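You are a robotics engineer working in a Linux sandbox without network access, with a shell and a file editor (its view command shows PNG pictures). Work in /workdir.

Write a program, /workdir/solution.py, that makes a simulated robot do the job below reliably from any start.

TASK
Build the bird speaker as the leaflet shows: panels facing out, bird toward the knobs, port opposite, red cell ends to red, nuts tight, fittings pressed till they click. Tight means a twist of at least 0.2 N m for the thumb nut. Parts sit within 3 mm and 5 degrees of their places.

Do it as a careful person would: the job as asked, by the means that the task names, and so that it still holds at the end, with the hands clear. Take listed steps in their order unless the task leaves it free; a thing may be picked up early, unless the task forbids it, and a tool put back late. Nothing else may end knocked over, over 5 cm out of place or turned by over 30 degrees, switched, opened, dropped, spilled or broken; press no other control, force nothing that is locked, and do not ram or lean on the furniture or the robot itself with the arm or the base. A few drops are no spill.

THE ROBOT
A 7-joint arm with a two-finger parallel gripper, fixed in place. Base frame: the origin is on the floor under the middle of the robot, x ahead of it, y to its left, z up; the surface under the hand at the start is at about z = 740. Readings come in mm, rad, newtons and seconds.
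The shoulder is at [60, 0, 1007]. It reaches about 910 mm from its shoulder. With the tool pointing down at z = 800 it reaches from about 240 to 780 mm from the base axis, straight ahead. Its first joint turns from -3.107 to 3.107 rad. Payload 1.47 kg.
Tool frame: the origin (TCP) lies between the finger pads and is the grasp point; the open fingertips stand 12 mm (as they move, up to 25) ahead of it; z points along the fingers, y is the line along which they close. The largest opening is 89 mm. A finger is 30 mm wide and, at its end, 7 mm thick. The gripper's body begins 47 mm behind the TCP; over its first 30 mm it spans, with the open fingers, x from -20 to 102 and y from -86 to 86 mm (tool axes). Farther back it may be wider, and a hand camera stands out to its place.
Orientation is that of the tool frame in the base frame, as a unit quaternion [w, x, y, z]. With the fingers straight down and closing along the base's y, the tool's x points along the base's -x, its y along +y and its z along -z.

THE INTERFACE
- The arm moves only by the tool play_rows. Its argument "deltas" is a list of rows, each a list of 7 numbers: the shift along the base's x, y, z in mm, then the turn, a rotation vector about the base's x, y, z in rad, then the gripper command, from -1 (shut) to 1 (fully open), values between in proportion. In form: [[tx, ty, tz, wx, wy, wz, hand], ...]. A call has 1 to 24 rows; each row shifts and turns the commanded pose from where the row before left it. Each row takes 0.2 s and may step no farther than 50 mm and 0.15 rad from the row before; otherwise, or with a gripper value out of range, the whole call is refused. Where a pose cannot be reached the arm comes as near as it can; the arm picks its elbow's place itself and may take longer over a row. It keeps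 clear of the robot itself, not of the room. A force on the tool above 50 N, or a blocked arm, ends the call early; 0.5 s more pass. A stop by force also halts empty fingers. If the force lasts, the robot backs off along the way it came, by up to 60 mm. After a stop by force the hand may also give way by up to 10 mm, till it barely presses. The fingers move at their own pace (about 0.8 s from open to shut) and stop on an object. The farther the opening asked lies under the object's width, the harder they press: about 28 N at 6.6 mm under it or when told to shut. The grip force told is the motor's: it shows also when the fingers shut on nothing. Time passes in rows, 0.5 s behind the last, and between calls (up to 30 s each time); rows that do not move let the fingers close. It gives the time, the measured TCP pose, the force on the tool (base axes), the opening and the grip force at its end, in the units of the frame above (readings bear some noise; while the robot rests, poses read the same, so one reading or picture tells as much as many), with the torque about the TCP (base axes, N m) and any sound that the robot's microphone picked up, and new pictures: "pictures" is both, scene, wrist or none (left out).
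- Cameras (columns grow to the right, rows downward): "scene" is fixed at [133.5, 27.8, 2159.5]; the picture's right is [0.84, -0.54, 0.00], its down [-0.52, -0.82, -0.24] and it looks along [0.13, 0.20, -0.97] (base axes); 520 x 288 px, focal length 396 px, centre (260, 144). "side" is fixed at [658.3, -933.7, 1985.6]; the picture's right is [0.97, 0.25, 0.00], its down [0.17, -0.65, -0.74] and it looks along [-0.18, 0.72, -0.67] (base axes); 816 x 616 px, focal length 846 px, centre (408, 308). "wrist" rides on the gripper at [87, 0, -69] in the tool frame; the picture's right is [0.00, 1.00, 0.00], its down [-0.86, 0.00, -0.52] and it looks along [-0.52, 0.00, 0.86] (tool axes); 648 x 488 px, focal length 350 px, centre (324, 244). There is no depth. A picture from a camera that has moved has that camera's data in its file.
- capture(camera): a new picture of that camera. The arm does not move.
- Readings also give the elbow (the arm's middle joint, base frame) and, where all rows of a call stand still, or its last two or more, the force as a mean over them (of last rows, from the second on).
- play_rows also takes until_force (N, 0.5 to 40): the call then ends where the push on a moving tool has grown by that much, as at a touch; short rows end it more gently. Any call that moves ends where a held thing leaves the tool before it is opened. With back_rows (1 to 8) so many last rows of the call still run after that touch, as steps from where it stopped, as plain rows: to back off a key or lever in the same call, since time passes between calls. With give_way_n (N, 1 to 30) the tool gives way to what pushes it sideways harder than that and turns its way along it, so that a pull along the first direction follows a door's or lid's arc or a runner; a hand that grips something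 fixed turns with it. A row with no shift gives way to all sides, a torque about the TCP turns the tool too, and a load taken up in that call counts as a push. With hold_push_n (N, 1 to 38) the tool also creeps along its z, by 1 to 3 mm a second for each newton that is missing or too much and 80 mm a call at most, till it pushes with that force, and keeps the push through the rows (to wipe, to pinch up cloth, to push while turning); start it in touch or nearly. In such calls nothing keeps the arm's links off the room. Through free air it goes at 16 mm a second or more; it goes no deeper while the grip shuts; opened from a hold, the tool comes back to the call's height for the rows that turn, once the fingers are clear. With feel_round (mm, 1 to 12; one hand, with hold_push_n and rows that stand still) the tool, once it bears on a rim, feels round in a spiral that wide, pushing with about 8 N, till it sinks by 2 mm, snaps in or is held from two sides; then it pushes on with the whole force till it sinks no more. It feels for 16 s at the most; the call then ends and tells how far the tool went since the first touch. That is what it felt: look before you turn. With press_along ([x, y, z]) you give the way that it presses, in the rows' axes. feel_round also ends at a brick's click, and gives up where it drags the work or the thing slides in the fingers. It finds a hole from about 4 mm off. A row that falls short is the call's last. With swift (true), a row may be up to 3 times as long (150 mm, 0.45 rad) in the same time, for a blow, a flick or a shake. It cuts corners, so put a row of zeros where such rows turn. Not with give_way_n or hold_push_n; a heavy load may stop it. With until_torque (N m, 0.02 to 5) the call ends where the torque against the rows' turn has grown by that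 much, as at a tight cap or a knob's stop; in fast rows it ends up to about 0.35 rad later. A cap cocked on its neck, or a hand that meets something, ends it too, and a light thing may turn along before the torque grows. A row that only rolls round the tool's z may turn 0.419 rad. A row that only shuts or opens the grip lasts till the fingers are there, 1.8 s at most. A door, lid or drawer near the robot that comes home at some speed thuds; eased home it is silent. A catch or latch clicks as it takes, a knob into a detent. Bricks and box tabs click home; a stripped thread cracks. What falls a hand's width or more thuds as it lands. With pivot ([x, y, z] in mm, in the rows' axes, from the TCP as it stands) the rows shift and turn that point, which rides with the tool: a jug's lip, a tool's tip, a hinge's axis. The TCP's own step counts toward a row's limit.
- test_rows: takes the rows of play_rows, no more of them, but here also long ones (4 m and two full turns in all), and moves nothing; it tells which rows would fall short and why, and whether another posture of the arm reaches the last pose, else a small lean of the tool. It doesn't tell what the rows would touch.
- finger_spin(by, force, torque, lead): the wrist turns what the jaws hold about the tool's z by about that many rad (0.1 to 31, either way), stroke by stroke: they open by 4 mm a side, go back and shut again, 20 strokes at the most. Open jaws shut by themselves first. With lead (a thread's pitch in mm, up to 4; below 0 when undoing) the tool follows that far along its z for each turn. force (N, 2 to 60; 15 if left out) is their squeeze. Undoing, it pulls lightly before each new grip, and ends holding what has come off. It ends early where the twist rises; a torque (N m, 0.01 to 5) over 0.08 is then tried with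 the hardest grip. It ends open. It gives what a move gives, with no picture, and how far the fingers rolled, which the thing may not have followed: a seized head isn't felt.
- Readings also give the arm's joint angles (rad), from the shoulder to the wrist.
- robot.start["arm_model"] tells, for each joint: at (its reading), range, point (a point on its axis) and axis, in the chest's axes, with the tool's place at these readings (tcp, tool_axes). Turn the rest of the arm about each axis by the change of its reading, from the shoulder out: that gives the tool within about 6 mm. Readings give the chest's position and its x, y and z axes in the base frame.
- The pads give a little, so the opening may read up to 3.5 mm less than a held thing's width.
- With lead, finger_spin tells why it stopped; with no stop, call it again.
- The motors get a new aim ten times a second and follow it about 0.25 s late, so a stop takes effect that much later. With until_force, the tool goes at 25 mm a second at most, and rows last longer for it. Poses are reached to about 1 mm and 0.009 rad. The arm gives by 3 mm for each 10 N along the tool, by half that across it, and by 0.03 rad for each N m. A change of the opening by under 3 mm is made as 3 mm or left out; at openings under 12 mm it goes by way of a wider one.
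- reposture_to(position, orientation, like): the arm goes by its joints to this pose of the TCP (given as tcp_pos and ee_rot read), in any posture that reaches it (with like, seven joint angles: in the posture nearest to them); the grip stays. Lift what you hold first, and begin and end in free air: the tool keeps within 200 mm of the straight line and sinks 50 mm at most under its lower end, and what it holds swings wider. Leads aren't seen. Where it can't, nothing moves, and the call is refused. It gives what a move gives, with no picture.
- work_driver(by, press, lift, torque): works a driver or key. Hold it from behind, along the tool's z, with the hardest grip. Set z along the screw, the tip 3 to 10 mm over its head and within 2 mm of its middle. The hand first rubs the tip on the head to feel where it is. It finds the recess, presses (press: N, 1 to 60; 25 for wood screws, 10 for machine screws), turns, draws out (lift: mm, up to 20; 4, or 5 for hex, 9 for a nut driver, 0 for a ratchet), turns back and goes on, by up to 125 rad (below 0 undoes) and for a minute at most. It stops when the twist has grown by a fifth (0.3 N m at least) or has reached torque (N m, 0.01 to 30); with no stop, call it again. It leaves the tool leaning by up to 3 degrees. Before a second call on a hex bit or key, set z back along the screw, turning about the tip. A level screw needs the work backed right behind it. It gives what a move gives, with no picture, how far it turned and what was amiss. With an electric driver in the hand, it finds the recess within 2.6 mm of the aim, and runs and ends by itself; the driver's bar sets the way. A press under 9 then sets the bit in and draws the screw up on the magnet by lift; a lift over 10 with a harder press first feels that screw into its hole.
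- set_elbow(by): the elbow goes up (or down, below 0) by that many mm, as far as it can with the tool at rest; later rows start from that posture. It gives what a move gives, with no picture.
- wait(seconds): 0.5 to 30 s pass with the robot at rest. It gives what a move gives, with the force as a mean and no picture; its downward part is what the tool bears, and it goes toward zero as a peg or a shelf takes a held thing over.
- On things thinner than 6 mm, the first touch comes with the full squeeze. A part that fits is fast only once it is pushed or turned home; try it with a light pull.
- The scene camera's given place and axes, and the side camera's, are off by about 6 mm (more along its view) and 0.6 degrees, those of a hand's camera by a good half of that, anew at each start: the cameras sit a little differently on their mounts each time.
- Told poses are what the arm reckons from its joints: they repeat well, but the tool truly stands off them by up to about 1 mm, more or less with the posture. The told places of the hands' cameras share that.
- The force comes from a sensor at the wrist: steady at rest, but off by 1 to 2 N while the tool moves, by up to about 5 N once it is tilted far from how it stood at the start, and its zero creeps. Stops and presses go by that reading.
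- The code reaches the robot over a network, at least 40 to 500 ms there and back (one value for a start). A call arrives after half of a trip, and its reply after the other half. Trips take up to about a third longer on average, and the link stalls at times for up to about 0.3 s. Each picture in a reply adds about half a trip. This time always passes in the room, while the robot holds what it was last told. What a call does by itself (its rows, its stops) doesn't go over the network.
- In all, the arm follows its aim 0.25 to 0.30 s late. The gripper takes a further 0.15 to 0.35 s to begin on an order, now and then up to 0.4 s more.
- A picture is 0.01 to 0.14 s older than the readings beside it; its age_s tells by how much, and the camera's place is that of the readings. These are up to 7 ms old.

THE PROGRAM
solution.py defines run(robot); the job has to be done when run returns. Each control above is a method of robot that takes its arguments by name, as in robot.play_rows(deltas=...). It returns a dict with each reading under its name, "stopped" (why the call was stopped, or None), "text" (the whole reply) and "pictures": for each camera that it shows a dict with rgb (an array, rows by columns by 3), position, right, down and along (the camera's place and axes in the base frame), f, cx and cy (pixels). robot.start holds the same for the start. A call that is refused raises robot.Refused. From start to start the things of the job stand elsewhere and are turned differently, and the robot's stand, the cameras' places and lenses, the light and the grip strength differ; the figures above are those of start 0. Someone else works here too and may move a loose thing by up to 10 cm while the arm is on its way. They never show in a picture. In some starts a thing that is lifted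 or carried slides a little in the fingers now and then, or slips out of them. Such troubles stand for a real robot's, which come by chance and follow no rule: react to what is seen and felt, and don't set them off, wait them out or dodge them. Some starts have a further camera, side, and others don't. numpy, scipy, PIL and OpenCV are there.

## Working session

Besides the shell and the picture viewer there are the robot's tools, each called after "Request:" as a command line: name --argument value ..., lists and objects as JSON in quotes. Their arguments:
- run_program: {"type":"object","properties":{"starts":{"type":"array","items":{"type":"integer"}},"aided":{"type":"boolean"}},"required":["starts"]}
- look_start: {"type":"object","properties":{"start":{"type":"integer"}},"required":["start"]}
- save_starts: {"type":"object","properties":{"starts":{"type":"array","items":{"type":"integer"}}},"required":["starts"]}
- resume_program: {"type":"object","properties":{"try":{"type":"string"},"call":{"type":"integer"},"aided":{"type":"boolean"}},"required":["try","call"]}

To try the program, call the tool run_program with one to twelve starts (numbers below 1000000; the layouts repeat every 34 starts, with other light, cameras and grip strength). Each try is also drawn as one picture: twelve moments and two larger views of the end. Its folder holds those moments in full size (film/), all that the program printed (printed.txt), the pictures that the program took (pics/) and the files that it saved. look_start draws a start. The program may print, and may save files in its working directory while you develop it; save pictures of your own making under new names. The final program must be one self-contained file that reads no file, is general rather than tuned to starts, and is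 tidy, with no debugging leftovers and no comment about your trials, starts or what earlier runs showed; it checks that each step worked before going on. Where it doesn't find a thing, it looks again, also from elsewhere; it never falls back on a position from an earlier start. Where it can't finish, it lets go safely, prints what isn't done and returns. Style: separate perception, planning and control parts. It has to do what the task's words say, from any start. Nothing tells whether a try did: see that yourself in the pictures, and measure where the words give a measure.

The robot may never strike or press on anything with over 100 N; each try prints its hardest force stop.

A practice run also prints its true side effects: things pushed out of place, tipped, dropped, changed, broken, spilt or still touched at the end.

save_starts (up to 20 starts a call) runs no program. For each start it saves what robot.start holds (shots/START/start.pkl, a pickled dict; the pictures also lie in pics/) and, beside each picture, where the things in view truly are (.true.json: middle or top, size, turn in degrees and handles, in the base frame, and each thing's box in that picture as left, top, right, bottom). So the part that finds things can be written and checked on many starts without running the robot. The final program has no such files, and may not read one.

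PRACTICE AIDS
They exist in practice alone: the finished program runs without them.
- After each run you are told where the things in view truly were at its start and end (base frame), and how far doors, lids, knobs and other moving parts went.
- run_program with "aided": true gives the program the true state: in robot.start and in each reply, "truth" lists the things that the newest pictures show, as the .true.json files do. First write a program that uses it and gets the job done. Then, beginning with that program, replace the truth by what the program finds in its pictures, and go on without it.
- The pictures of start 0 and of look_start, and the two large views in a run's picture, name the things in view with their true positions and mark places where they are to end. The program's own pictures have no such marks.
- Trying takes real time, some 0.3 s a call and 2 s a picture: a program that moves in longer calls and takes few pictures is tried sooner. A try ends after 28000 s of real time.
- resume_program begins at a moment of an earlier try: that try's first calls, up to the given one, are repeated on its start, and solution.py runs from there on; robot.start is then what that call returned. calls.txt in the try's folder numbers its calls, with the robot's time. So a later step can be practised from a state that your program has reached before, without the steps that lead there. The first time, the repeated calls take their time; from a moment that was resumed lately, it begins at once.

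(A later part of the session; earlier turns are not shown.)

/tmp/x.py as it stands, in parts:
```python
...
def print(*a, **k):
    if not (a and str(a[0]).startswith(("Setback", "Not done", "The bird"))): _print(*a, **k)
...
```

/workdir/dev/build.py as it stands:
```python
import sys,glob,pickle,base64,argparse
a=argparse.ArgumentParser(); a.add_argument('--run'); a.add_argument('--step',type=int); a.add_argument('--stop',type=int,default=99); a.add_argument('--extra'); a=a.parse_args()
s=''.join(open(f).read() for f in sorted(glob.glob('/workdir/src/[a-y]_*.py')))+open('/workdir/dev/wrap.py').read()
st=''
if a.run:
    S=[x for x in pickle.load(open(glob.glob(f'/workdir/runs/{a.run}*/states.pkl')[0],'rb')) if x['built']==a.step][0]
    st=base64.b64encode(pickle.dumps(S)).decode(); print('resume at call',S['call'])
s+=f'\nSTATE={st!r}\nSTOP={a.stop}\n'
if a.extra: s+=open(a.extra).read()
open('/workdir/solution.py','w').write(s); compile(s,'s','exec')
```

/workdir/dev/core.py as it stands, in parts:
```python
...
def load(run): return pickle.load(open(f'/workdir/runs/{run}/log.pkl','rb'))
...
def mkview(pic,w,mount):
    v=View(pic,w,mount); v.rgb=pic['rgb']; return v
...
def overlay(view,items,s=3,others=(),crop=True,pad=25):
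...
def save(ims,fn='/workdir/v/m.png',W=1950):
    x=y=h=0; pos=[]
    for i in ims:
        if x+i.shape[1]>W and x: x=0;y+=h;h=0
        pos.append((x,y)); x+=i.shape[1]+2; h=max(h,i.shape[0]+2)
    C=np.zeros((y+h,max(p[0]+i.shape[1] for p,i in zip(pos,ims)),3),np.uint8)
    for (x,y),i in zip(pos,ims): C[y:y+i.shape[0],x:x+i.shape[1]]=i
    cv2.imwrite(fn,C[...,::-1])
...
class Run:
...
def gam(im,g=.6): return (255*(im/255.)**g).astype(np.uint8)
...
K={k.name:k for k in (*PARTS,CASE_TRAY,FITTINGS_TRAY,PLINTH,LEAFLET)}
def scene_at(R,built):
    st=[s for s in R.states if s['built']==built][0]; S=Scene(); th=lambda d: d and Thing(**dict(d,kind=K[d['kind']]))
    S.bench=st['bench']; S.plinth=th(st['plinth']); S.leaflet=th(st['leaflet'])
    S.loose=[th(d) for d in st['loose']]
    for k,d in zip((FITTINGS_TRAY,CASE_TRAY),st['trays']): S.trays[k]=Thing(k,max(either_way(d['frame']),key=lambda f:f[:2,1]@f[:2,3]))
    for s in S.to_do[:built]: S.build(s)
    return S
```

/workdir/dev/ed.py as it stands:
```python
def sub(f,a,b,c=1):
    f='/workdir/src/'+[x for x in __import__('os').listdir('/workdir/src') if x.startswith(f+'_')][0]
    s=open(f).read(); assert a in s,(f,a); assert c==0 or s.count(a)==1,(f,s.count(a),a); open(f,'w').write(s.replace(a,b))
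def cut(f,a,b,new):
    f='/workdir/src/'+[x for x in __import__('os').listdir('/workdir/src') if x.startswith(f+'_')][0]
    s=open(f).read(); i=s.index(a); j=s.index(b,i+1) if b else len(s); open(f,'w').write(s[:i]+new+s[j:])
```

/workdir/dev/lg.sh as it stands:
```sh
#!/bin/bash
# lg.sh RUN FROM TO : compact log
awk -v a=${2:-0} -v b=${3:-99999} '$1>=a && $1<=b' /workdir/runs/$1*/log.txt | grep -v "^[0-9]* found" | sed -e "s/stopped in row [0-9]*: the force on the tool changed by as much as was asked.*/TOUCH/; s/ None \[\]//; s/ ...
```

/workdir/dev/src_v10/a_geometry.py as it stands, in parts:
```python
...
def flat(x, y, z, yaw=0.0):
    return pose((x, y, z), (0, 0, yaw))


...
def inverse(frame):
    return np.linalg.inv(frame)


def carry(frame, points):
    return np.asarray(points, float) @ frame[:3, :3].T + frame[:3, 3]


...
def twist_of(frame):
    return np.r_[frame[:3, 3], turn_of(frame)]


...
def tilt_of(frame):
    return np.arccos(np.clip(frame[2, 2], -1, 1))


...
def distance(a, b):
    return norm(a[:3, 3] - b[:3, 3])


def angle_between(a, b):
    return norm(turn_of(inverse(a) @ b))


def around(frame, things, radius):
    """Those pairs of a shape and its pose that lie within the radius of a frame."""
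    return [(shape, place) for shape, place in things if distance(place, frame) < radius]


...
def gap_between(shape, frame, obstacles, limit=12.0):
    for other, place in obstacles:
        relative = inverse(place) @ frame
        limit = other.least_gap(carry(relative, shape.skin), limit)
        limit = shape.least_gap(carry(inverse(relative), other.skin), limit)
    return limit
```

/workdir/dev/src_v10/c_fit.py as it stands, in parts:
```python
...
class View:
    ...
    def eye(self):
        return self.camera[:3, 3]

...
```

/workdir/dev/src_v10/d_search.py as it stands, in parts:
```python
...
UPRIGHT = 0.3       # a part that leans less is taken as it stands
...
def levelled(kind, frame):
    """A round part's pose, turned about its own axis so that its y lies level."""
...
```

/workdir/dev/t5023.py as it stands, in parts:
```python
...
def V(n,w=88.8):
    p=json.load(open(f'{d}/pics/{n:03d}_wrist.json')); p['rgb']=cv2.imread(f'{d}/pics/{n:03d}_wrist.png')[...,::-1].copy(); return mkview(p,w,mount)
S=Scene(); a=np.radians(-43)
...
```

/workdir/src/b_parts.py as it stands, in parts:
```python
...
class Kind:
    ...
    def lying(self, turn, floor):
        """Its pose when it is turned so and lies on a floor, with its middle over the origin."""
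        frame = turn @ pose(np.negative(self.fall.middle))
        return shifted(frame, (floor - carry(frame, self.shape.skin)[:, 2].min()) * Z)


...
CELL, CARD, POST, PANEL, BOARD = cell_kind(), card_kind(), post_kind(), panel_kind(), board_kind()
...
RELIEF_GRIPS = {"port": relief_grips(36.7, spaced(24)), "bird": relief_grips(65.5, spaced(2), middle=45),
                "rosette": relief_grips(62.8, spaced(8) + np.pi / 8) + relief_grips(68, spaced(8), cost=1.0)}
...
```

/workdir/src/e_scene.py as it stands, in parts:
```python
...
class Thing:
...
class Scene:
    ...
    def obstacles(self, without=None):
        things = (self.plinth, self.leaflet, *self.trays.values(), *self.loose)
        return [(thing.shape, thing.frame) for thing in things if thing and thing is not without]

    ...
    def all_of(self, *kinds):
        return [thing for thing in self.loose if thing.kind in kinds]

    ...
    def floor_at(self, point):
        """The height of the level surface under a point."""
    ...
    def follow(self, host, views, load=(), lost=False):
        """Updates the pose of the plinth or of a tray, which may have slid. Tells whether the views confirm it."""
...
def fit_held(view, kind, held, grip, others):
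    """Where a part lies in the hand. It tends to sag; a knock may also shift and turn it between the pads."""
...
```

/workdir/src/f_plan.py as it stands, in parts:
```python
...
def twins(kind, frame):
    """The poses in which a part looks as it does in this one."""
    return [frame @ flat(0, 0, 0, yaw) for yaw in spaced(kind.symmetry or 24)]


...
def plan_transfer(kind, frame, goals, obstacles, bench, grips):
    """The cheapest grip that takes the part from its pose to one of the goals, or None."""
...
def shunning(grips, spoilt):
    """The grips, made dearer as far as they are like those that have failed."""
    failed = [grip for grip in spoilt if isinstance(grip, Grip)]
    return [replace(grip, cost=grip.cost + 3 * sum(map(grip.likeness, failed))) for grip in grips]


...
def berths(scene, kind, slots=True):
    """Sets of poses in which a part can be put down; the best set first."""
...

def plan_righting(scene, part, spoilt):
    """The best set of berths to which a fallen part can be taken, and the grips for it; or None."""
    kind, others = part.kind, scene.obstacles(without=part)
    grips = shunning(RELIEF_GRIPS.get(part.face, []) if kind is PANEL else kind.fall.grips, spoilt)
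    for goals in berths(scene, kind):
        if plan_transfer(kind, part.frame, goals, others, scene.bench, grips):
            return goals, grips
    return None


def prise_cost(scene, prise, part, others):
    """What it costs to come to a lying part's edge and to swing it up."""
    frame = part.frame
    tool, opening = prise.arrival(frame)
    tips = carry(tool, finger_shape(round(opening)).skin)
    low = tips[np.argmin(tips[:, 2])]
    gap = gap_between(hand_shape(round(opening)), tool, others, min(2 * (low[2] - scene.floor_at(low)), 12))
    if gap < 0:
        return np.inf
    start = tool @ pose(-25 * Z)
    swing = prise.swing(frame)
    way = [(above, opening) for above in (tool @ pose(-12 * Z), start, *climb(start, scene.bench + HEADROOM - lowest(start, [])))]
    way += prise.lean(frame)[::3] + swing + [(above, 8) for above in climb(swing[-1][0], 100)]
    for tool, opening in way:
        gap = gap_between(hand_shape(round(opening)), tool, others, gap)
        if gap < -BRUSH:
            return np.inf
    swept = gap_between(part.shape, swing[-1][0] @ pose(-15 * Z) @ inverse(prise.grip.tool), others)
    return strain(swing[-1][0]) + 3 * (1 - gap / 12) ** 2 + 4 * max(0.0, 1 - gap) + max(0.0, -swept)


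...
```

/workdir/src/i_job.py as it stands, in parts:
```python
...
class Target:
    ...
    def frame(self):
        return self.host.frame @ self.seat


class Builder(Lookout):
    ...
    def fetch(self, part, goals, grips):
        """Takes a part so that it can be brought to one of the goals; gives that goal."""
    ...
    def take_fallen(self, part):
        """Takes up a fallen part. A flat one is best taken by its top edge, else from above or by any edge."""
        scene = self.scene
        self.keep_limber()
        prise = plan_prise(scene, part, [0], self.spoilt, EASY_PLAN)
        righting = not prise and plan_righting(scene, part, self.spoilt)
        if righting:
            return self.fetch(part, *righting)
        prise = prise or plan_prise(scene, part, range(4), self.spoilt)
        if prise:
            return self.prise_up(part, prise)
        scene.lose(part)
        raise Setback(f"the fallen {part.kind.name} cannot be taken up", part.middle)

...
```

```bash
cd /workdir; cat dev/wrap.py; echo ------; cat dev/x9.py; echo -----; cat dev/xlib.py | head -50; sed -n 1,12p src/d_search.py; sed -n 186,230p src/d_search.py
```

```text
# ---- development harness ----
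import pickle, base64, traceback
np.set_printoptions(suppress=True, linewidth=250, precision=2)
_log = open("log.txt", "w"); _n = [0]; _k = [0]
_KINDS = {k.name: k for k in (PLINTH, LEAFLET, CASE_TRAY, FITTINGS_TRAY, CELL, CARD, POST, PANEL, BOARD, NUT, SPEAKER, GRILLE, KNOB)}
def _fmt(a):
    if isinstance(a, (float, np.floating)): return "%.2f" % a
    if isinstance(a, np.ndarray) and a.shape == (6,): return "[%.1f %.1f %.1f | %.0f %.0f %.0f]" % (*a[:3], *(1000 * a[3:]))
    return str(a).replace("\n", " ")
def note(*a): print(_n[0], *map(_fmt, a), file=_log, flush=True)
def show(name, views, items, crop=True):
    for view in views:
        s = 2
        im = cv2.resize(view.rgb, None, fx=s, fy=s, interpolation=cv2.INTER_CUBIC)
        for shape, frame in items:
            P, T = visible_edges(view, shape, frame, [o for o in items if o[1] is not frame])
            for u, v in (view.project(carry(frame, P)) + .5) * s - .5: im[int(round(v)):int(round(v)) + 2, int(round(u)):int(round(u)) + 2] = (0, 255, 0)
        _k[0] += 1
        cv2.imwrite("o_%04d_%03d_%s.jpg" % (view.call, _k[0], name), im[..., ::-1], [1, 85])
_vi = View.__init__
def _vinit(self, picture, opening, mount): _vi(self, picture, opening, mount); self.rgb = picture["rgb"]; self.call = _n[0]
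View.__init__ = _vinit
_tr = open("trace.txt", "w")
def trace(*a): print(_n[0], *map(_fmt, a), file=_tr, flush=True)
def state(b, name, target):
    arm = b.arm
    note(name, twist_of(inverse(target.frame) @ arm.tool @ b.hold.held), np.round(arm.force, 1), "c%d" % arm.clicks, "w%.1f" % arm.opening,
         *[line[:60].replace("stopped in row", "row") for line in arm.reply["text"].split("\n") if not re.match(r"(t:|tcp_pos|ee_rot|force|mean force|moment|width|grip_force|joint|elbow|chest|strokes)", line)])
def _state(b):
    th = lambda t: t and dict(kind=t.kind.name, frame=t.frame, face=t.face, carving=t.carving)
    s = b.scene
    return dict(call=_n[0], mount=b.arm.mount, offsets=b.arm.offsets, hand=2*b.arm.asked/FULL_OPENING-1, aim=b.arm.aim, tare=b.arm.tare, bench=s.bench, plinth=th(s.plinth), leaflet=th(s.leaflet),
                loose=[th(t) for t in s.loose], trays=[th(t) for t in s.trays.values()], built=20 - len(s.to_do))
_states = []
def checkpoint(b, step):
    _states.append(pickle.loads(pickle.dumps(_state(b)))); pickle.dump(_states, open("states.pkl", "wb"))
    note("=====", 20 - len(b.scene.to_do), step.name, "t", b.arm.reply["t"])
    if 20 - len(b.scene.to_do) >= STOP: raise SystemExit
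def _restore(b, st):
    th = lambda d: d and Thing(**dict(d, kind=_KINDS[d["kind"]]))
    s = b.scene; _n[0] = st["call"]
    b.arm.mount[:] = st["mount"]; b.arm.offsets = list(st["offsets"]); b.arm.asked = (st["hand"]+1)/2*FULL_OPENING; b.arm.aim = st["aim"]; b.arm.tare = st.get("tare", np.zeros(3))
    s.bench = st["bench"]; s.plinth = th(st["plinth"]); s.leaflet = th(st["leaflet"])
    s.loose = [th(d) for d in st["loose"]]
    for k, d in zip((FITTINGS_TRAY, CASE_TRAY), st["trays"]): s.trays[k] = Thing(k, max(either_way(d["frame"]), key=lambda f: f[:2, 1] @ f[:2, 3]))
    for step in s.to_do[:st["built"]]: s.build(step)
class _Robot:
    def __init__(self, robot): self._r = robot; self.start = robot.start; self.Refused = robot.Refused; self.calls = open("replies.txt", "w"); self.pics = {}
    def __getattr__(self, name):
        def call(**k):
            _n[0] += 1
            o = getattr(self._r, name)(**k)
            p = (o.get("pictures") or {}).get("wrist")
            if p: self.pics[_n[0]] = o["width"]; pickle.dump(self.pics, open("widths.pkl", "wb"))
            rows = k.pop("deltas", None)
            print(_n[0], name, k, "" if rows is None else "%d rows %s hand %.2f" % (len(rows), np.sum(rows, 0)[:6], rows[-1][6]), "->", o["text"].replace("\n", " | ")[:900],
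                  *([[(t["name"][:9], *t.get("centre", ()), t.get("yaw"), t.get("tilt")) for t in o["truth"]]] if o.get("truth") else []), file=self.calls, flush=True)
            return o
        return call
def run(robot):
    if STATE and not robot.start.get("pictures"): robot.start["pictures"] = robot.capture(camera="wrist")["pictures"]
    b = Builder(_Robot(robot))
    if STATE: _restore(b, pickle.loads(base64.b64decode(STATE)))
    try: b.run()
    except SystemExit: pass
    except Exception: note(traceback.format_exc()); print(traceback.format_exc()[-160:])
    print("built", 20 - len(b.scene.to_do))
------

# practice only: lets some parts fall soon after they are lifted
_lift, _done, _rng = Builder.lift, set(), []
def _lift_and_drop(self, part, grip, held):
    _lift(self, part, grip, held)
    arm, scene = self.arm, self.scene
    if not _rng: _rng.append(np.random.default_rng(int(abs(arm.tool[0, 3] * 100)) + SEED))
    rng, key = _rng[0], len(scene.to_do)
    if key in _done: return
    _done.add(key)
    if rng.random() > ODDS.get(part.kind.name, ODDS["else"]): return
    rise = rng.choice([rng.uniform(5, 50), rng.uniform(50, 150)])
    arm.move(climb(arm.aim, rise))
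    if rng.random() < 0.25:
        arm.move(self.way_up(arm.aim))
        arm.move([shifted(arm.aim, rng.uniform(0.1, 0.6) * (scene.plinth.frame - arm.aim)[:3, 3] * (1, 1, 0))])
    arm.set_hand(self.hold.grip.width + 4)
    shift, turn, P = 2 * Z + rng.normal(size=3) * 1.2 * (1, 1, 0), rng.normal(size=3) * 0.012, [arm.aim]
    for _ in range(4): P.append(shifted(pose(turn=turn) @ shifted(P[-1], -P[-1][:3, 3]), P[-1][:3, 3] + shift))
    arm.play(P[1:]); arm.open_to(0)
    note("DROPPED", part.kind.name, part.face, rise); _print(part.kind.name[-5:], end=" ")
    raise Setback("dropped")
Builder.lift = _lift_and_drop
_print = print
def print(*a, **k):
    if not (a and str(a[0]).startswith(("Setback", "Not done", "The bird"))): _print(*a, **k)
-----
import numpy as np, pickle, json
from scipy.spatial.transform import Rotation as Rot
def quat2R(q): return Rot.from_quat([q[1],q[2],q[3],q[0]]).as_matrix()
def R2quat(R):
    x,y,z,w=Rot.from_matrix(R).as_quat(); return [float(w),float(x),float(y),float(z)]
def Rz(a): return Rot.from_rotvec([0,0,a]).as_matrix()
def Ry(a): return Rot.from_rotvec([0,a,0]).as_matrix()
CAM=np.array([87.,0,-69])
def toolR(psi,pitch=0.): return Rz(psi)@np.diag([1.,-1,-1])@Ry(pitch)
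def az(p): return np.arctan2(p[1],p[0]-60)
def wrap(a): return (a+np.pi)%(2*np.pi)-np.pi
class X:
    def __init__(s,robot):
        s.r=robot; s.o=robot.start; s.hand=1.; s.log=[]
        s.cp=np.array(s.o['tcp_pos']); s.cR=quat2R(s.o['ee_rot']); s.psi=np.pi; s.pitch=0
    @property
    def p(s): return np.array(s.o['tcp_pos'])
    @property
    def R(s): return quat2R(s.o['ee_rot'])
    def rows(s,rows,**k):
        s.o=s.r.play_rows(deltas=[[float(v) for v in r] for r in rows],**k); return s.o
    def go(s,p,psi,pitch=0,step=45,**k):
        p=np.array(p,float); psi=az(p)+wrap(psi-az(p))
        n=int(max(1,np.ceil(np.linalg.norm(p-s.cp)/step),np.ceil(np.hypot(psi-s.psi,pitch-s.pitch)/.13)))
        rows=[];d=(p-s.cp)/n
        for i in range(1,n+1):
            R=toolR(s.psi+(psi-s.psi)*i/n,s.pitch+(pitch-s.pitch)*i/n)
            rows.append([*d,*Rot.from_matrix(R@s.cR.T).as_rotvec(),s.hand]); s.cR=R
        s.cp=p;s.psi=psi;s.pitch=pitch
        while rows:
            s.rows(rows[:24],**k); rows=rows[24:]
        if s.o['stopped'] or np.linalg.norm(s.p-p)>2.5: print('go',np.round(p,1),'->',s.o['tcp_pos'],s.o['stopped'],s.o['joint angles'])
    def look(s,target,dist,psi,off):
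        """camera axis 'off' degrees from the vertical"""
        pitch=np.radians(31.25-off)
        R=toolR(psi,pitch); a=R@np.array([-.5188,0,.8549])
        s.go(np.array(target)-a*dist-R@CAM,psi,pitch)
    def home(s):
        s.go([330,270,1060],.8)
        j=s.o['joint angles']
        s.o=s.r.reposture_to(position=s.cp.tolist(),orientation=R2quat(s.cR),like=[.8,-.3,0,2.1,0,1.35,0])
    def snap(s,name,cam='wrist'):
        o=s.r.capture(camera=cam)
        s.log.append(dict(name=name,pic=o['pictures'][cam],truth=o.get('truth'),p=s.p,R=s.R,j=s.o['joint angles'],w=s.o['width']))
        return o
    def save(s,fn='log.pkl'): pickle.dump(s.log,open(fn,'wb'))


# =============================================================================
# Perception: finding things
# =============================================================================

PLAIN_BACK = 0.022  # a panel's back shows less relief than this
UPRIGHT = 0.3       # a part that leans less is taken as it stands


def halo(points, width):
    """Points that ring the given ones round, at their top and at their foot."""
        found = itertools.islice(colour_guesses(views, anyhow, kind.lying(turn, floor), near, radius), 8)
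        guesses += itertools.islice((entry for entry in found if not overlaps(kind.shape, entry[1], others)), 2)
    return [guess for _, guess in sorted(guesses, key=lambda entry: -entry[0])]


def fit_fallen(views, kind, guess, others):
    close = around(guess, others, 350)
    fit = fit_loose(views, kind, fit_loose(views, kind, guess, close, 6, 0.25).frame, close, 3, 0.12)
    if kind.fall.mark:
        frame = max(fit.frame, end_for_end(kind, fit.frame), key=lambda frame: mark_evidence(views, kind, frame))
        fit = fit_loose(views, kind, frame, close)
    return fit


def relief_of(view, frame, shift=(0, 0)):
    """The lightness round the middle of a panel's face, by angle and radius."""
    radius, angle = np.meshgrid(np.arange(4.0, 35, 2), spaced(96))
    disc = np.dstack([shift[0] + radius * np.cos(angle), np.full(radius.shape, -5.5), shift[1] + 47 + radius * np.sin(angle)])
    return np.log(view.sample(view.smooth, view.project(carry(frame, disc))).mean(axis=2) + 8)


def read_panel(view, frame):
    """How much relief the near side of a panel shows, and which one it is."""
    readings = []
    for shift in itertools.product(range(-4, 5), range(-8, 9)):
        light = relief_of(view, frame, shift)
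        waves = np.square(np.abs(np.fft.rfft(light[:, 4:], axis=0)) / len(light)).mean(axis=1)
        readings.append((np.sqrt(waves[3:].sum()), np.median(light[:, 11:]) - np.median(light[:, :7]),
                         (waves[8] + waves[16]) / waves[3:].sum()))
    relief, dark_middle, eightfold = np.transpose(readings)
    note("panel", relief.min(), dark_middle.max(), eightfold.max())
    if dark_middle.max() > 0.5:
        return dark_middle.max(), "port"
    return relief.min(), "rosette" if eightfold.max() > 0.27 else "bird"


def carving(view, frame):
    """Where a panel's face shows edges, as a picture at one pixel to the millimetre."""
    x, z = np.meshgrid(np.arange(-42.0, 43), np.arange(5.0, 90))
    light = np.log(view.sample(view.smooth, view.project(carry(frame, np.dstack([x, np.full(x.shape, -8.0), z])))).mean(axis=2) + 8)
    return cv2.GaussianBlur(np.sqrt(np.hypot(*np.gradient(light))), (0, 0), 1.5)


def same_carving(first, second):
    return cv2.matchTemplate(first, second[6:-6, 6:-6], cv2.TM_CCOEFF_NORMED).max()
```

```bash
cd /workdir; python3 - <<'E'
exec(open('dev/ed.py').read())
cut('f','def plan_righting(','def prise_cost(','''def plan_righting(scene, part, spoilt):
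    """The pose by which a fallen part is best taken, the best set of berths for it, and the grips; or None.

    A round part that stands on its head can be taken from any side."""
    kind, others = part.kind, scene.obstacles(without=part)
    grips = shunning(RELIEF_GRIPS.get(part.face, []) if kind is PANEL else kind.fall.grips, spoilt)
    on_its_head = not kind.symmetry and tilt_of(part.frame) > np.pi - UPRIGHT
    frames = twins(kind, part.frame)[:12:2] if on_its_head else [part.frame]
    for goals in berths(scene, kind):
        plans = [plan_transfer(kind, frame, goals, others, scene.bench, grips) for frame in frames]
        if any(plans):
            return frames[np.argmin([plan.cost if plan else np.inf for plan in plans])], goals, grips
    return None


''')
sub('i','''        if righting:
            return self.fetch(part, *righting)
''','''        if righting:
            part.frame, goals, grips = righting
            return self.fetch(part, goals, grips)
''')
E
nproc; ls runs | grep ^051 | tr '\n' ' '
cat > dev/mc.py <<'E'
# planning only: how often has a fallen part, come to rest against something, no grip?
import os; os.environ['OMP_NUM_THREADS']=os.environ['OPENBLAS_NUM_THREADS']='1'
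exec(open('/workdir/dev/core.py').read())
from multiprocessing import Pool
RUNS=[r for r in sorted(os.listdir('/workdir/runs')) if r.startswith('051')]
STEPS={'thumb nut':(12,13,14,15),'knob':(18,19),'grille':(17,),'loudspeaker':(16,),'post':(3,4,5,6),'cell':(0,1)}
def case(name,seed):
    rng=np.random.default_rng(seed); R=Run(RUNS[seed%len(RUNS)]); S=scene_at(R,rng.choice(STEPS[name])); kind=K[name]
    own=S.all_of(kind)[rng.integers(len(S.all_of(kind)))]; S.loose.remove(own); O=S.obstacles()
    turn=(kind.fall.rests or [np.eye(4)])[rng.integers(max(len(kind.fall.rests),1))]
    for _ in range(300):
        p=own.frame[:3,3]+rng.normal(size=3)*30*(1,1,0)+(rng.random()<.3)*rng.random()*(S.plinth.frame-own.frame)[:3,3]*(1,1,0)
        yaw=rng.uniform(0,6.3); at=lambda p: flat(*p[:2],S.floor_at(p),yaw)@kind.lying(turn,0.0)
        if gap_between(kind.shape,at(p),O)<1.5 or S.floor_at(p)>S.bench+10: continue
        d=flat(0,0,0,yaw)[:3,1]*rng.choice([-1,1])
        for _ in range(int(rng.exponential(25))):
            if gap_between(kind.shape,at(p+d),O)<1.5: break
            p=p+d
        part=Thing(kind,levelled(kind,at(p))); S.loose.append(part); return S,part
def one(a):
    name,seed=a
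    try: S,part=case(name,seed)
    except Exception as e: return name,seed,'skip',0,0
    t=time.time(); kind=part.kind
    ok=plan_righting(S,part,[]) is not None
    tray=min(S.trays.values(),key=lambda t:distance(t.frame,part.frame))
    return name,seed,ok,round(np.degrees(tilt_of(part.frame))),round(time.time()-t),carry(inverse(tray.frame),part.middle).round(),carry(inverse(S.plinth.frame),part.middle).round()
if __name__=='__main__':
    N=int(sys.argv[1]); names=sys.argv[2:] or STEPS
    with Pool(os.cpu_count()) as P: out=P.map(one,[(n,s) for n in names for s in range(N)],1)
    for n in names:
        o=[r for r in out if r[0]==n and r[2]!='skip']; print(n,len(o),'no plan',sum(not r[2] for r in o),'longest',max(r[4] for r in o))
        for r in o:
            if not r[2]: print('   ',r[1],r[3],r[5],r[6])
E
time timeout 570 python3 dev/mc.py 16 'thumb nut' knob
```

```text
2
051_start103 051_start105 051_start108 051_start111 051_start70 051_start73 051_start78 051_start83 051_start84 051_start85 051_start86 051_start87 thumb nut 16 no plan 0 longest 48
knob 16 no plan 0 longest 47
real	9m11.454s
user	17m42.188s
sys	0m3.379s
```

```bash
cd /workdir; (timeout 3000 python3 dev/mc.py 16 grille loudspeaker post cell > v/mc1.txt 2>&1 &) ; cat > dev/x10.py <<'E'

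_print = print
def print(*a, **k):
    if not (a and str(a[0]).startswith(("Not done", "The bird"))): _print(*a, **k)
E
python3 dev/build.py --stop 3 --extra dev/x10.py
```

```text
(no output)
```

Request:
run_program --starts '[23]' --aided true

```text
start 23: the program ran to its end; ended at 519 s after 150 calls; force stops 0; side effects: none; picture: runs/054_start23/film.png
truly, at the start (base frame, mm): speaker plinth middle [329.0, 438.0, 809.0], turned 148.0 degrees; corner post middle [-2.0, 614.0, 796.0], turned -36.0 degrees; corner post middle [136.0, 697.0, 796.0], turned -165.0 degrees; corner post middle [95.0, 543.0, 796.0], turned 54.0 degrees; corner post middle [144.0, 508.0, 796.0], turned -36.0 degrees; bird panel middle [82.0, 677.0, 793.0], turned -36.0 degrees; port panel middle [182.0, 610.0, 793.0], turned -36.0 degrees; rosette panel middle [135.0, 749.0, 793.0], turned -36.0 degrees; rosette panel middle [231.0, 678.0, 793.0], turned -36.0 degrees; top board middle [560.0, 267.0, 761.0], turned -52.0 degrees; small loudspeaker middle [659.0, 199.0, 764.0], turned -52.0 degrees; brass grille middle [602.0, 152.0, 752.0], turned -52.0 degrees; amplifier card middle [444.0, 232.0, 771.0], turned -52.0 degrees; battery cell middle [507.0, 176.0, 755.0], turned -52.0 degrees; wooden knob middle [552.0, 106.0, 754.0], turned -52.0 degrees; battery cell middle [480.0, 155.0, 755.0], turned -52.0 degrees
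truly, at the end (base frame, mm): speaker plinth middle [329.0, 438.0, 809.0], turned 148.0 degrees; corner post middle [-2.0, 614.0, 796.0], turned -36.0 degrees; corner post middle [136.0, 697.0, 796.0], turned -165.0 degrees; corner post middle [95.0, 543.0, 796.0], turned 54.0 degrees; corner post middle [144.0, 508.0, 796.0], turned -36.0 degrees; bird panel middle [82.0, 677.0, 793.0], turned -36.0 degrees; port panel middle [182.0, 610.0, 793.0], turned -36.0 degrees; rosette panel middle [135.0, 749.0, 793.0], turned -36.0 degrees; rosette panel middle [231.0, 678.0, 793.0], turned -36.0 degrees; top board middle [560.0, 267.0, 761.0], turned -52.0 degrees; small loudspeaker middle [659.0, 199.0, 764.0], turned -52.0 degrees; brass grille middle [602.0, 152.0, 752.0], turned -52.0 degrees; amplifier card middle [335.0, 449.0, 791.0], turned 148.0 degrees; battery cell middle [300.0, 392.0, 777.0], turned 148.0 degrees; wooden knob middle [552.0, 106.0, 754.0], turned -52.0 degrees; battery cell middle [317.0, 419.0, 777.0], turned 148.0 degrees
Setback: the arm was stopped: stopped in row 5: the held thing left the tool; the commanded pose is now the measured one.
built 3
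```

```bash
cd /workdir; W=170 dev/lg.sh 054_start23 70 150; for r in runs/04[5-9]* runs/05[01]*; do [ -f $r/log.txt ] && awk '/===== 2 /{f=1} /===== 3 /{f=0} f&&/ round /{n++} f&&/ measured /{m++} END{printf "%d/%d ", n, m}' $r/log.txt; done; echo
```

```text
71 SETBACK the arm was stopped: stopped in row 5: the held thing left the tool; the commanded pose is now the measured one None
76 fittings tray 0.72 [0.3 0.4 0.2 | 0 0 -0]
76 search amplifier card 1.06 [427.7 220.4 761.7] 93.07
76 search amplifier card 1.06 [427.7 220.4 761.7] 93.07
76 spot 0.74 0.97 [0.1 -0.0 0.0 | 0 -0 1]
76 spot 0.77 0.92 [0.1 0.2 0.0 | -0 -0 -0]
76 spot 0.77 0.92 [0.2 0.2 0.1 | -0 -0 0]
76 spot 0.71 0.94 [0.3 0.2 0.1 | -0 -0 0]
76 spot 0.68 0.94 [0.1 -0.2 0.1 | 0 -0 0]
82 search amplifier card 0.96 [428.1 220.2 761.2] 89.48
82 search amplifier card 0.96 [428.1 220.2 761.2] 89.48
82 prise 8.00 None
82 plan 1.30 0.00 0.00 1.57
83 spot 0.69 0.91 [-0.1 -1.7 -0.4 | -36 2 3]
87 grip 60.10 27.50 [0.1 0.1 0.2] [-0.0 0.0 -0.1 | 1 2 2]
89 held 0.63 [-0.3 -0.1 0.2 | 0 4 -0]
91 laid [-0.1 -5.7 -0.2 | 1 0 3] [-0.2 0.1 0.9]
96 search amplifier card 1.15 [462.3 393.8 751.5] 90.27
96 search amplifier card 1.07 [462.3 393.8 751.5] 90.27
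101 search amplifier card 0.98 [462.4 393.9 750.7] 89.78
101 search amplifier card 0.91 [462.5 394.1 750.6] 90.18
103 prise 5.62 (0 3.5 8 0.0)
104 spot 0.60 0.61 [-0.5 0.4 -0.4 | 6 11 -6]
113 landed [0.1 -0.0 0.4 | 1 -0 1] [0. 0.1 0.1]
114 pinched 5.90 27.30 [-1.2 -0.1 4.6]
115 swung 1.50 23.20 [ 0. -0.1 -0.1] False
115 grip 1.50 23.20 [ 0. -0.1 -0.1] [-0.0 -0.0 0.0 | 0 -0 0]
118 held 0.68 [0.1 0.1 0.3 | 4 2 -0]
118 plinth 0.74 [0.2 0.1 -0.1 | -0 -0 -0]
119 held 0.75 [-0.8 0.2 0.5 | 4 4 -1]
119 plinth 0.68 [-0.3 -0.1 -0.1 | 0 0 1]
122 aimed [0.1 0.1 9.1 | -0 -3 -1] [ 0.1 -0.1 -0.1] c2 w1.5
123 down [-0.1 -0.3 5.1 | -1 -1 -1] [0.2 0.1 1.1] c2 w1.5 row 7: the force on the tool changed by as much a
129 press [-0.6 -1.2 4.3 | -10 -4 -1] [ 1.5 -0.9 11.7] c2 w1.5
134 held 0.64 [-0.7 0.0 0.7 | 3 6 -1]
134 measured [-0.3 0.1 4.1 | -3 -4 -1] [ 1.1 -0.5 3.6] c2 w1.5
141 press [-0.4 0.2 -1.8 | -13 2 -1] [ 0.4 -1. 13.1] c3 w1.5 heard: snap
147 plinth 0.70 [-0.1 0.0 -0.1 | 0 0 0]
147 seated 0.47 0.34 [-0.0 0.1 0.0 | 2 -3 10]
150 plinth 0.71 [0.4 -0.0 0.3 | 0 -0 0]
150 seated 0.67 0.83 [0.1 0.0 1.3 | -32 4 -4]
150 ===== 3 post t 519.10
0/1 1/2 0/1 1/2 1/2 1/2 2/3 3/4 0/1 1/2 0/1 3/3 1/2 0/1 1/2 0/1 0/0 0/1 0/1 1/2 0/1 0/1 0/1 0/1 0/1 3/4 2/3 2/3 0/1 
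```

```bash
cd /workdir; for r in runs/04[5-9]* runs/05[01]*; do [ -f $r/log.txt ] && awk -v r=$r '/===== 2 /{f=1} /===== 3 /{f=0} f&&/ round /{n++} f&&/ (aimed|down|press|measured|round|SETBACK) /{L=L "\n" substr($0,1,75)} END{if(n>=3) print r L}' $r/log.txt; done | sed -e 's/  */ /g; s/ w[0-9.]*.*//'; cat v/mc1.txt
```

```text
runs/049_start72
76 aimed [0.1 0.3 9.1 | 4 4 1] [0.2 0. 0.3] c2
77 down [-1.0 -0.1 6.9 | 4 4 1] [-0.2 -0.4 2.8] c2
81 press [-0.9 -0.1 5.7 | 5 8 1] [-0.8 -1.7 11.4] c2
86 measured [-0.4 -0.3 6.4 | 3 -0 1] [-0.4 0. 3.3] c2
87 round [-0.3 -0.4 6.6 | 2 6 -2] [0.4 0.2 3.4] c2
88 down [-0.1 -0.3 6.8 | 2 3 -2] [0.3 0.4 2.9] c2
95 press [-0.4 0.0 5.6 | 4 12 -4] [-0.9 -2.1 15.8] c2
101 measured [-0.1 -0.2 6.3 | 5 5 -5] [0.6 0.7 3.4] c2
102 round [-0.5 -1.0 5.7 | 5 6 6] [ 1.6 -0.8 6.5] c2
106 down [-0.5 -0.6 7.0 | 7 5 -6] [1.9 0.8 2.1] c2
114 press [-0.6 -0.6 6.0 | 7 15 -6] [ 0.6 -3.8 19.1] c2
120 measured [-0.2 -0.2 6.1 | 6 5 -6] [0.4 1.2 4.6] c2
121 round [0.2 -0.5 6.7 | 7 -0 2] [ 0.6 -0.6 5.5] c2
124 down [-0.1 -0.4 7.0 | 7 -0 2] [ 0.7 -0.1 3.7] c2
134 press [-0.6 -0.3 3.8 | 8 14 -0] [-0.2 -2.5 23.3] c2
140 measured [-0.5 -0.3 4.1 | 7 4 0] [0.2 2.5 3.3] c2
148 press [-0.8 -0.1 0.3 | 8 10 -1] [ 0.1 0.2 20.3] c3
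runs/049_start77
82 aimed [0.4 0.1 8.8 | 3 -0 -5] [0.2 0.5 0.2] c2
83 down [-1.3 -0.2 6.9 | 3 -0 -5] [-0.2 -0.2 1.8] c2
87 press [-0.9 -0.2 6.1 | -0 3 -7] [-0.9 -1.7 11.3] c2
92 measured [-0.8 -0.3 6.7 | 5 -3 -4] [ 0.2 -0.2 3.2] c2
93 round [-0.8 -0.4 6.4 | 1 2 -0] [ 0. -0.9 5.1] c2
96 down [-0.8 -0.5 7.2 | 1 2 -0] [ 0. -0.2 3.3] c2
103 press [-0.8 -0.5 5.5 | -3 8 -0] [-0.9 -1.7 15.6] c2
109 measured [-0.8 -0.3 6.4 | 1 -1 1] [ 0. -0.1 3.5] c2
110 round [-0.7 -0.4 5.5 | 1 -11 -17] [-3.4 -2.8 8.3] c2
113 down [-1.1 -0.2 6.7 | 3 -6 2] [-1.3 -0.9 3.1] c2
120 press [-1.1 -0.5 6.4 | -3 7 2] [-4.2 -3.6 19.8] c2
126 measured [-1.1 0.3 5.8 | -3 1 2] [-0.2 1.8 2.6] c2
127 round [-1.1 0.1 5.6 | -0 -2 -2] [-0.6 0.3 5.1] c2
130 down [-1.2 -0.2 6.1 | -0 -2 -2] [-0.2 0.4 2.9] c2
141 press [-1.3 -0.6 -0.8 | -6 8 -2] [-1.5 -1.7 18.5] c3
runs/051_start84
79 aimed [-0.1 0.3 9.6 | 2 0 -2] [ 0.1 -0.1 -0.4] c2
80 down [-1.1 -0.0 7.7 | 2 0 -2] [-0.5 -0.4 1.7] c2
85 press [-0.4 -0.1 5.3 | -5 -4 6] [-1.6 -2.3 10.9] c2
91 measured [-0.2 -0.3 6.4 | -0 -4 6] [ 0.8 -1. 2.8] c2
92 round [-0.4 -0.1 6.2 | -3 -1 -1] [ 0.4 -0.4 4.6] c2
94 down [-0.9 -0.0 7.3 | -0 1 -1] [ 0.5 -0.3 2.5] c2
103 press [-1.0 -0.1 5.5 | -6 9 -1] [-1.1 -1.2 16.1] c2
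109 measured [-0.9 -0.2 6.0 | -3 1 -1] [0.3 0.2 4.4] c2
110 round [-1.0 -0.1 5.5 | -4 -5 -17] [-3.8 -2.6 8.3] c2
114 down [-1.3 0.2 6.7 | -0 -6 7] [-1.1 -0.6 3.1] c2
121 press [-1.4 -0.2 6.1 | -5 6 6] [-3.9 -3.5 18.8] c2
127 measured [-1.7 -0.1 5.7 | -4 3 -1] [0.3 0.6 4.2] c2
128 round [-1.3 0.0 5.7 | -4 -1 4] [-0.2 -0.6 4.5] c2
130 down [-1.5 -0.3 6.2 | -5 -3 4] [-0.1 -0.4 2.5] c2
141 press [-1.7 -0.4 3.0 | -8 12 4] [-2.6 -2.4 22.6] c2
147 measured [-1.6 0.1 3.1 | -3 3 3] [0.3 0.6 5.3] c2
155 press [-1.8 -0.2 -0.7 | -13 13 3] [ 0.7 1.4 18. ] c3
```

```bash
cd /workdir; cat > dev/cardstat.py <<'E'
import glob,re,sys
rows=[]
for r in sorted(glob.glob('/workdir/runs/0*/log.txt')):
    if r.split('/')[-2][:3]<sys.argv[1]: continue
    t=open(r).read()
    if '===== 2 ' not in t or '===== 3 ' not in t: continue
    t=t.split('===== 2 ')[1].split('===== 3 ')[0]
    t=t[t.rfind(' aimed '):]
    g=lambda k:[[float(x) for x in re.findall(r'-?\d+\.?\d*',l.split(k)[1])[:9]] for l in t.splitlines() if k in l]
    a,d,p=g(' aimed '),g(' down '),g(' press ')
    if a and d: rows.append((len(g(' round ')),r.split('/')[-2],a[0][:2],d[0][:3],[(x[0],x[2],round(x[8])) for x in p]))
for x in sorted(rows): print(*x)
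E
python3 dev/cardstat.py 040 | tr -d ',' | cut -c1-150
```

```text
0 041_start1 [-0.1 0.3] [-0.5 0.1 6.6] [(-0.6 5.2 11) (-0.7 -0.2 13)]
0 041_start10 [0.4 0.5] [-0.4 0.6 6.6] [(-0.7 4.3 11) (0.1 0.6 11)]
0 041_start15 [0.1 -0.2] [-0.6 0.7 7.5] [(-0.8 5.3 11) (-0.5 1.0 12)]
0 041_start16 [0.2 -0.3] [-0.5 -0.2 6.4] [(-0.9 4.7 11) (-0.6 1.1 10)]
0 041_start19 [-0.3 -0.1] [-0.3 -0.2 7.2] [(-0.2 4.8 11) (-0.2 1.2 8)]
0 041_start3 [0.1 -0.4] [0.9 -0.3 6.1] [(0.7 3.9 11) (-0.0 -0.3 9)]
0 041_start4 [-0.2 0.0] [-1.1 0.1 6.8] [(-1.4 4.7 12) (-1.1 0.7 11)]
0 042_start41 [-0.1 -0.1] [0.7 -0.0 5.9] [(0.7 4.0 11) (0.6 0.9 10)]
0 048_start3 [0.2 0.4] [0.9 -0.0 6.6] [(0.9 4.0 12) (0.7 -0.0 10)]
0 048_start42 [0.2 0.1] [-0.7 -0.0 7.6] [(-0.7 5.0 11) (-0.6 0.3 14)]
0 049_start74 [-0.0 0.4] [0.1 -0.5 5.9] [(-0.1 4.6 11) (-0.3 -0.5 13)]
0 049_start76 [0.2 -0.0] [-0.7 -0.4 6.9] [(-0.8 4.4 11) (-0.3 0.4 13)]
0 049_start80 [-0.4 -0.3] [-0.1 -0.5 6.8] [(-0.2 4.7 12) (0.2 -0.7 14)]
0 049_start82 [0.2 -0.2] [0.6 -0.5 6.3] [(0.6 5.1 11) (0.6 0.4 12)]
0 051_start103 [-0.3 0.0] [-0.5 0.5 6.9] [(-0.3 3.9 12) (-0.9 -0.0 11)]
0 051_start105 [0.3 -0.0] [1.1 -0.4 6.4] [(1.3 5.0 12) (1.1 -0.2 19)]
0 051_start111 [0.2 0.4] [-0.6 0.1 5.7] [(-0.8 3.7 11) (-0.1 0.4 7)]
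0 051_start70 [-0.2 0.1] [-0.5 -0.0 5.5] [(-0.7 3.6 11) (-0.5 0.3 9)]
0 051_start73 [-0.1 0.2] [-0.6 -0.2 5.7] [(-0.4 3.3 11) (-0.1 0.2 8)]
0 051_start78 [-0.0 0.2] [-0.3 -0.2 6.9] [(-0.4 4.5 12) (-0.7 0.3 12)]
0 051_start83 [-0.1 0.1] [-0.2 -0.2 6.6] [(-0.3 4.1 11) (-0.5 0.1 10)]
0 051_start87 [-0.4 0.1] [-0.2 -0.3 6.8] [(-0.1 4.6 11) (-0.1 0.5 13)]
0 054_start23 [0.1 0.1] [-0.1 -0.3 5.1] [(-0.6 4.3 12) (-0.4 -1.8 13)]
1 042_start39 [0.0 0.4] [-0.6 0.4 7.1] [(-0.7 5.8 11) (-0.3 4.1 15) (-0.3 0.9 12)]
1 048_start36 [0.2 0.1] [-0.2 0.2 9.6] [(1.0 8.6 11) (1.0 2.7 9)]
1 048_start5 [0.1 0.2] [-0.1 0.9 6.7] [(-0.0 5.1 11) (0.1 3.3 15) (0.3 -0.3 16)]
1 049_start68 [0.0 0.3] [-0.1 -0.2 7.0] [(-0.6 5.5 11) (-0.1 4.1 15) (-0.1 -1.0 16)]
1 049_start69 [-0.2 0.2] [-0.9 0.9 7.1] [(-1.2 6.0 11) (-1.4 4.2 15) (-1.6 0.9 12)]
1 049_start75 [-0.1 0.5] [0.6 -0.2 7.2] [(0.8 6.5 12) (0.9 4.1 16) (0.9 -0.2 16)]
1 049_start79 [0.5 -0.2] [0.0 -0.0 7.3] [(0.1 5.7 12) (-0.2 4.3 15) (-0.2 0.4 15)]
1 049_start81 [0.3 -0.0] [-0.5 -0.7 7.0] [(-0.4 5.7 11) (-0.5 4.3 15) (-0.4 -0.0 15)]
1 051_start108 [0.1 -0.2] [-0.3 -0.4 6.6] [(-0.1 5.6 12) (-0.3 4.0 16) (-0.6 -0.3 17)]
2 041_start17 [-0.0 0.3] [-0.6 0.4 7.3] [(-0.8 6.1 11) (-1.0 5.4 11) (-1.0 4.1 12) (-0.7 0.1 15)]
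2 041_start18 [-0.1 -0.3] [0.7 -0.2 7.3] [(0.4 5.7 12) (0.8 6.0 11) (0.5 4.7 11) (0.1 0.4 15)]
2 049_start71 [-0.2 0.4] [0.5 0.2 7.0] [(0.4 5.5 11) (0.4 4.8 15) (0.8 3.5 19) (0.7 -0.5 18)]
2 051_start85 [-0.0 0.4] [-0.4 0.5 7.1] [(-0.6 5.9 11) (-0.9 5.2 15) (-0.9 3.8 19) (-1.1 -0.2 20)]
2 051_start86 [-0.1 -0.1] [-0.1 -0.4 8.2] [(-0.4 7.8 11) (-0.9 7.3 16) (-0.9 4.3 19) (-0.6 0.6 20)]
3 042_start14 [0.3 -0.0] [0.6 0.0 9.8] [(0.8 9.4 11) (0.4 8.7 16) (0.5 6.6 20) (-0.2 2.8 16)]
3 042_start40 [0.1 -0.1] [-0.2 -0.3 7.6] [(-0.2 6.4 11) (-0.7 5.9 16) (-1.1 6.1 20) (-1.4 0.1 17)]
3 049_start72 [0.1 0.3] [-1.0 -0.1 6.9] [(-0.9 5.7 11) (-0.4 5.6 16) (-0.6 6.0 19) (-0.6 3.8 23) (-0.8 0.3 20)]
3 049_start77 [0.4 0.1] [-1.3 -0.2 6.9] [(-0.9 6.1 11) (-0.8 5.5 16) (-1.1 6.4 20) (-1.3 -0.8 18)]
3 051_start84 [-0.1 0.3] [-1.1 -0.0 7.7] [(-0.4 5.3 11) (-1.0 5.5 16) (-1.4 6.1 19) (-1.7 3.0 23) (-1.8 -0.7 18)]
```

```bash
cd /workdir; cat > dev/t23.py <<'E'
exec(open('/workdir/dev/core.py').read())
R=Run('054_start23'); S=scene_at(R,2); d='/workdir/runs/052_start23'; mount=R.mount
def V(n,w=1.5):
    p=json.load(open(f'{d}/pics/{n:03d}_wrist.json')); p['rgb']=cv2.imread(f'{d}/pics/{n:03d}_wrist.png')[...,::-1].copy(); return mkview(p,w,mount)
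grip=CARD.grips[0]; step=S.to_do[0]; ims=[]
v=V(98); grip=min(CARD.grips,key=lambda g:angle_between(v.tool@inverse(g.tool),S.plinth.frame@step.seat)); held=inverse(grip.tool)
f=lambda t:'[%.1f %.1f %.1f | %.0f %.0f %.0f]'%(*t[:3],*(1000*t[3:]))
for n in (98,100,118,136,167,186,197,198,219,234,255,273):
    v=V(n); seat=S.plinth.frame@step.seat
    fit=fit_held(v,CARD,held,grip,around(seat,S.obstacles(),200) if n not in (98,100,197,198) else ())
    if fit.support>(0.2 if distance(fit.frame,held)<1 else .35): held=fit.frame
    S.follow(S.plinth,[v],[(CARD.shape,v.tool@held)]); seat=S.plinth.frame@step.seat
    print(n,round(fit.support,2),'in hand',f(twist_of(held@grip.tool)),'to seat',f(twist_of(inverse(seat)@v.tool@held)),'tool',f(twist_of(inverse(seat)@v.tool@inverse(grip.tool))))
    if n in (100,118,136,167,198,273):
        im=overlay(v,[(CARD.shape,v.tool@held),(S.plinth.shape,S.plinth.frame)],4,crop=False)[4*170:4*330,4*295:4*375]; im=gam(im).copy(); cv2.putText(im,str(n),(3,14),0,.5,(255,255,0)); ims.append(cv2.resize(im,None,fx=.7,fy=.7,interpolation=cv2.INTER_AREA))
save(ims,W=1400)
E
python3 dev/t23.py; cat v/mc1.txt
```

```text
98 0.73 in hand [0.2 0.0 0.0 | 1 -1 -0] to seat [-0.4 -0.2 137.7 | 0 6 -0] tool [-0.5 -0.3 137.7 | -1 5 -0]
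100 0.7 in hand [0.2 0.0 -0.0 | 0 -0 1] to seat [-0.6 0.6 21.1 | -1 6 -2] tool [-0.7 0.6 21.0 | -1 5 -1]
118 0.66 in hand [0.1 -0.2 -0.1 | 1 -1 1] to seat [0.1 0.1 5.5 | -2 2 4] tool [-0.0 -0.1 5.4 | -2 2 5]
136 0.67 in hand [-12.8 -0.0 -2.9 | 0 301 2] to seat [5.7 0.3 9.1 | 2 -298 -3] tool [-0.0 0.3 3.4 | 2 3 -0]
167 0.69 in hand [-12.6 -0.1 -2.5 | 1 302 2] to seat [-3.4 -0.1 10.2 | 11 11 -4] tool [-10.7 -0.2 6.9 | 11 312 -0]
186 0.7 in hand [-12.5 -0.0 -2.5 | 1 301 1] to seat [-1.7 -0.1 9.6 | 8 6 -1] tool [-9.0 -0.1 6.3 | 7 307 1]
197 0.7 in hand [-9.6 -0.0 7.0 | 2 300 -0] to seat [-0.9 0.7 127.8 | 1 7 -4] tool [-8.1 0.6 134.5 | 0 307 -4]
198 0.7 in hand [-9.4 0.1 7.3 | 2 300 -1] to seat [-1.4 0.8 10.1 | 1 2 3] tool [-8.6 0.8 17.1 | -1 302 3]
219 0.44 in hand [-9.3 -0.0 7.5 | 3 301 -1] to seat [-0.7 -0.6 -1.5 | -6 -6 3] tool [-8.1 -0.7 5.6 | -9 295 2]
234 0.64 in hand [-20.3 0.2 9.0 | 2 601 -2] to seat [7.1 -0.1 3.1 | -7 -310 1] tool [-7.8 -0.0 5.5 | -9 291 -3]
255 0.66 in hand [-20.3 0.2 9.0 | 2 601 -2] to seat [8.0 0.1 3.1 | -6 -306 5] tool [-6.9 0.1 5.7 | -9 295 0]
273 0.66 in hand [-20.3 0.1 9.0 | 2 601 -2] to seat [7.9 0.1 2.8 | -9 -305 7] tool [-7.0 0.1 5.3 | -12 295 2]
grille 16 no plan 0 longest 66
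loudspeaker 16 no plan 0 longest 81
post 16 no plan 5 longest 3
    1 90 [-54. -62.  19.] [232. 246.  19.]
    2 90 [-15.  57.  19.] [ 298. -176.   19.]
    5 90 [ 61. -35.  19.] [-220. -137.   19.]
    7 90 [-56.  66.  18.] [-355.  -22.   19.]
    14 90 [148.  38.  13.] [159. -90.  13.]
cell 16 no plan 7 longest 5
    0 0 [-193.   -4.    9.] [92. 13.  9.]
    2 0 [-60. -87.  14.] [-172.  120.   15.]
    4 0 [ 74. -69.  14.] [363. -18.  15.]
    5 0 [-146.    0.    8.] [120.  -4.   9.]
    10 0 [-227.  -13.    9.] [-100.   30.    9.]
    11 0 [-37. -58.  14.] [-240.  143.   15.]
    14 0 [-186.  -12.    8.] [-95.  -6.   9.]
```

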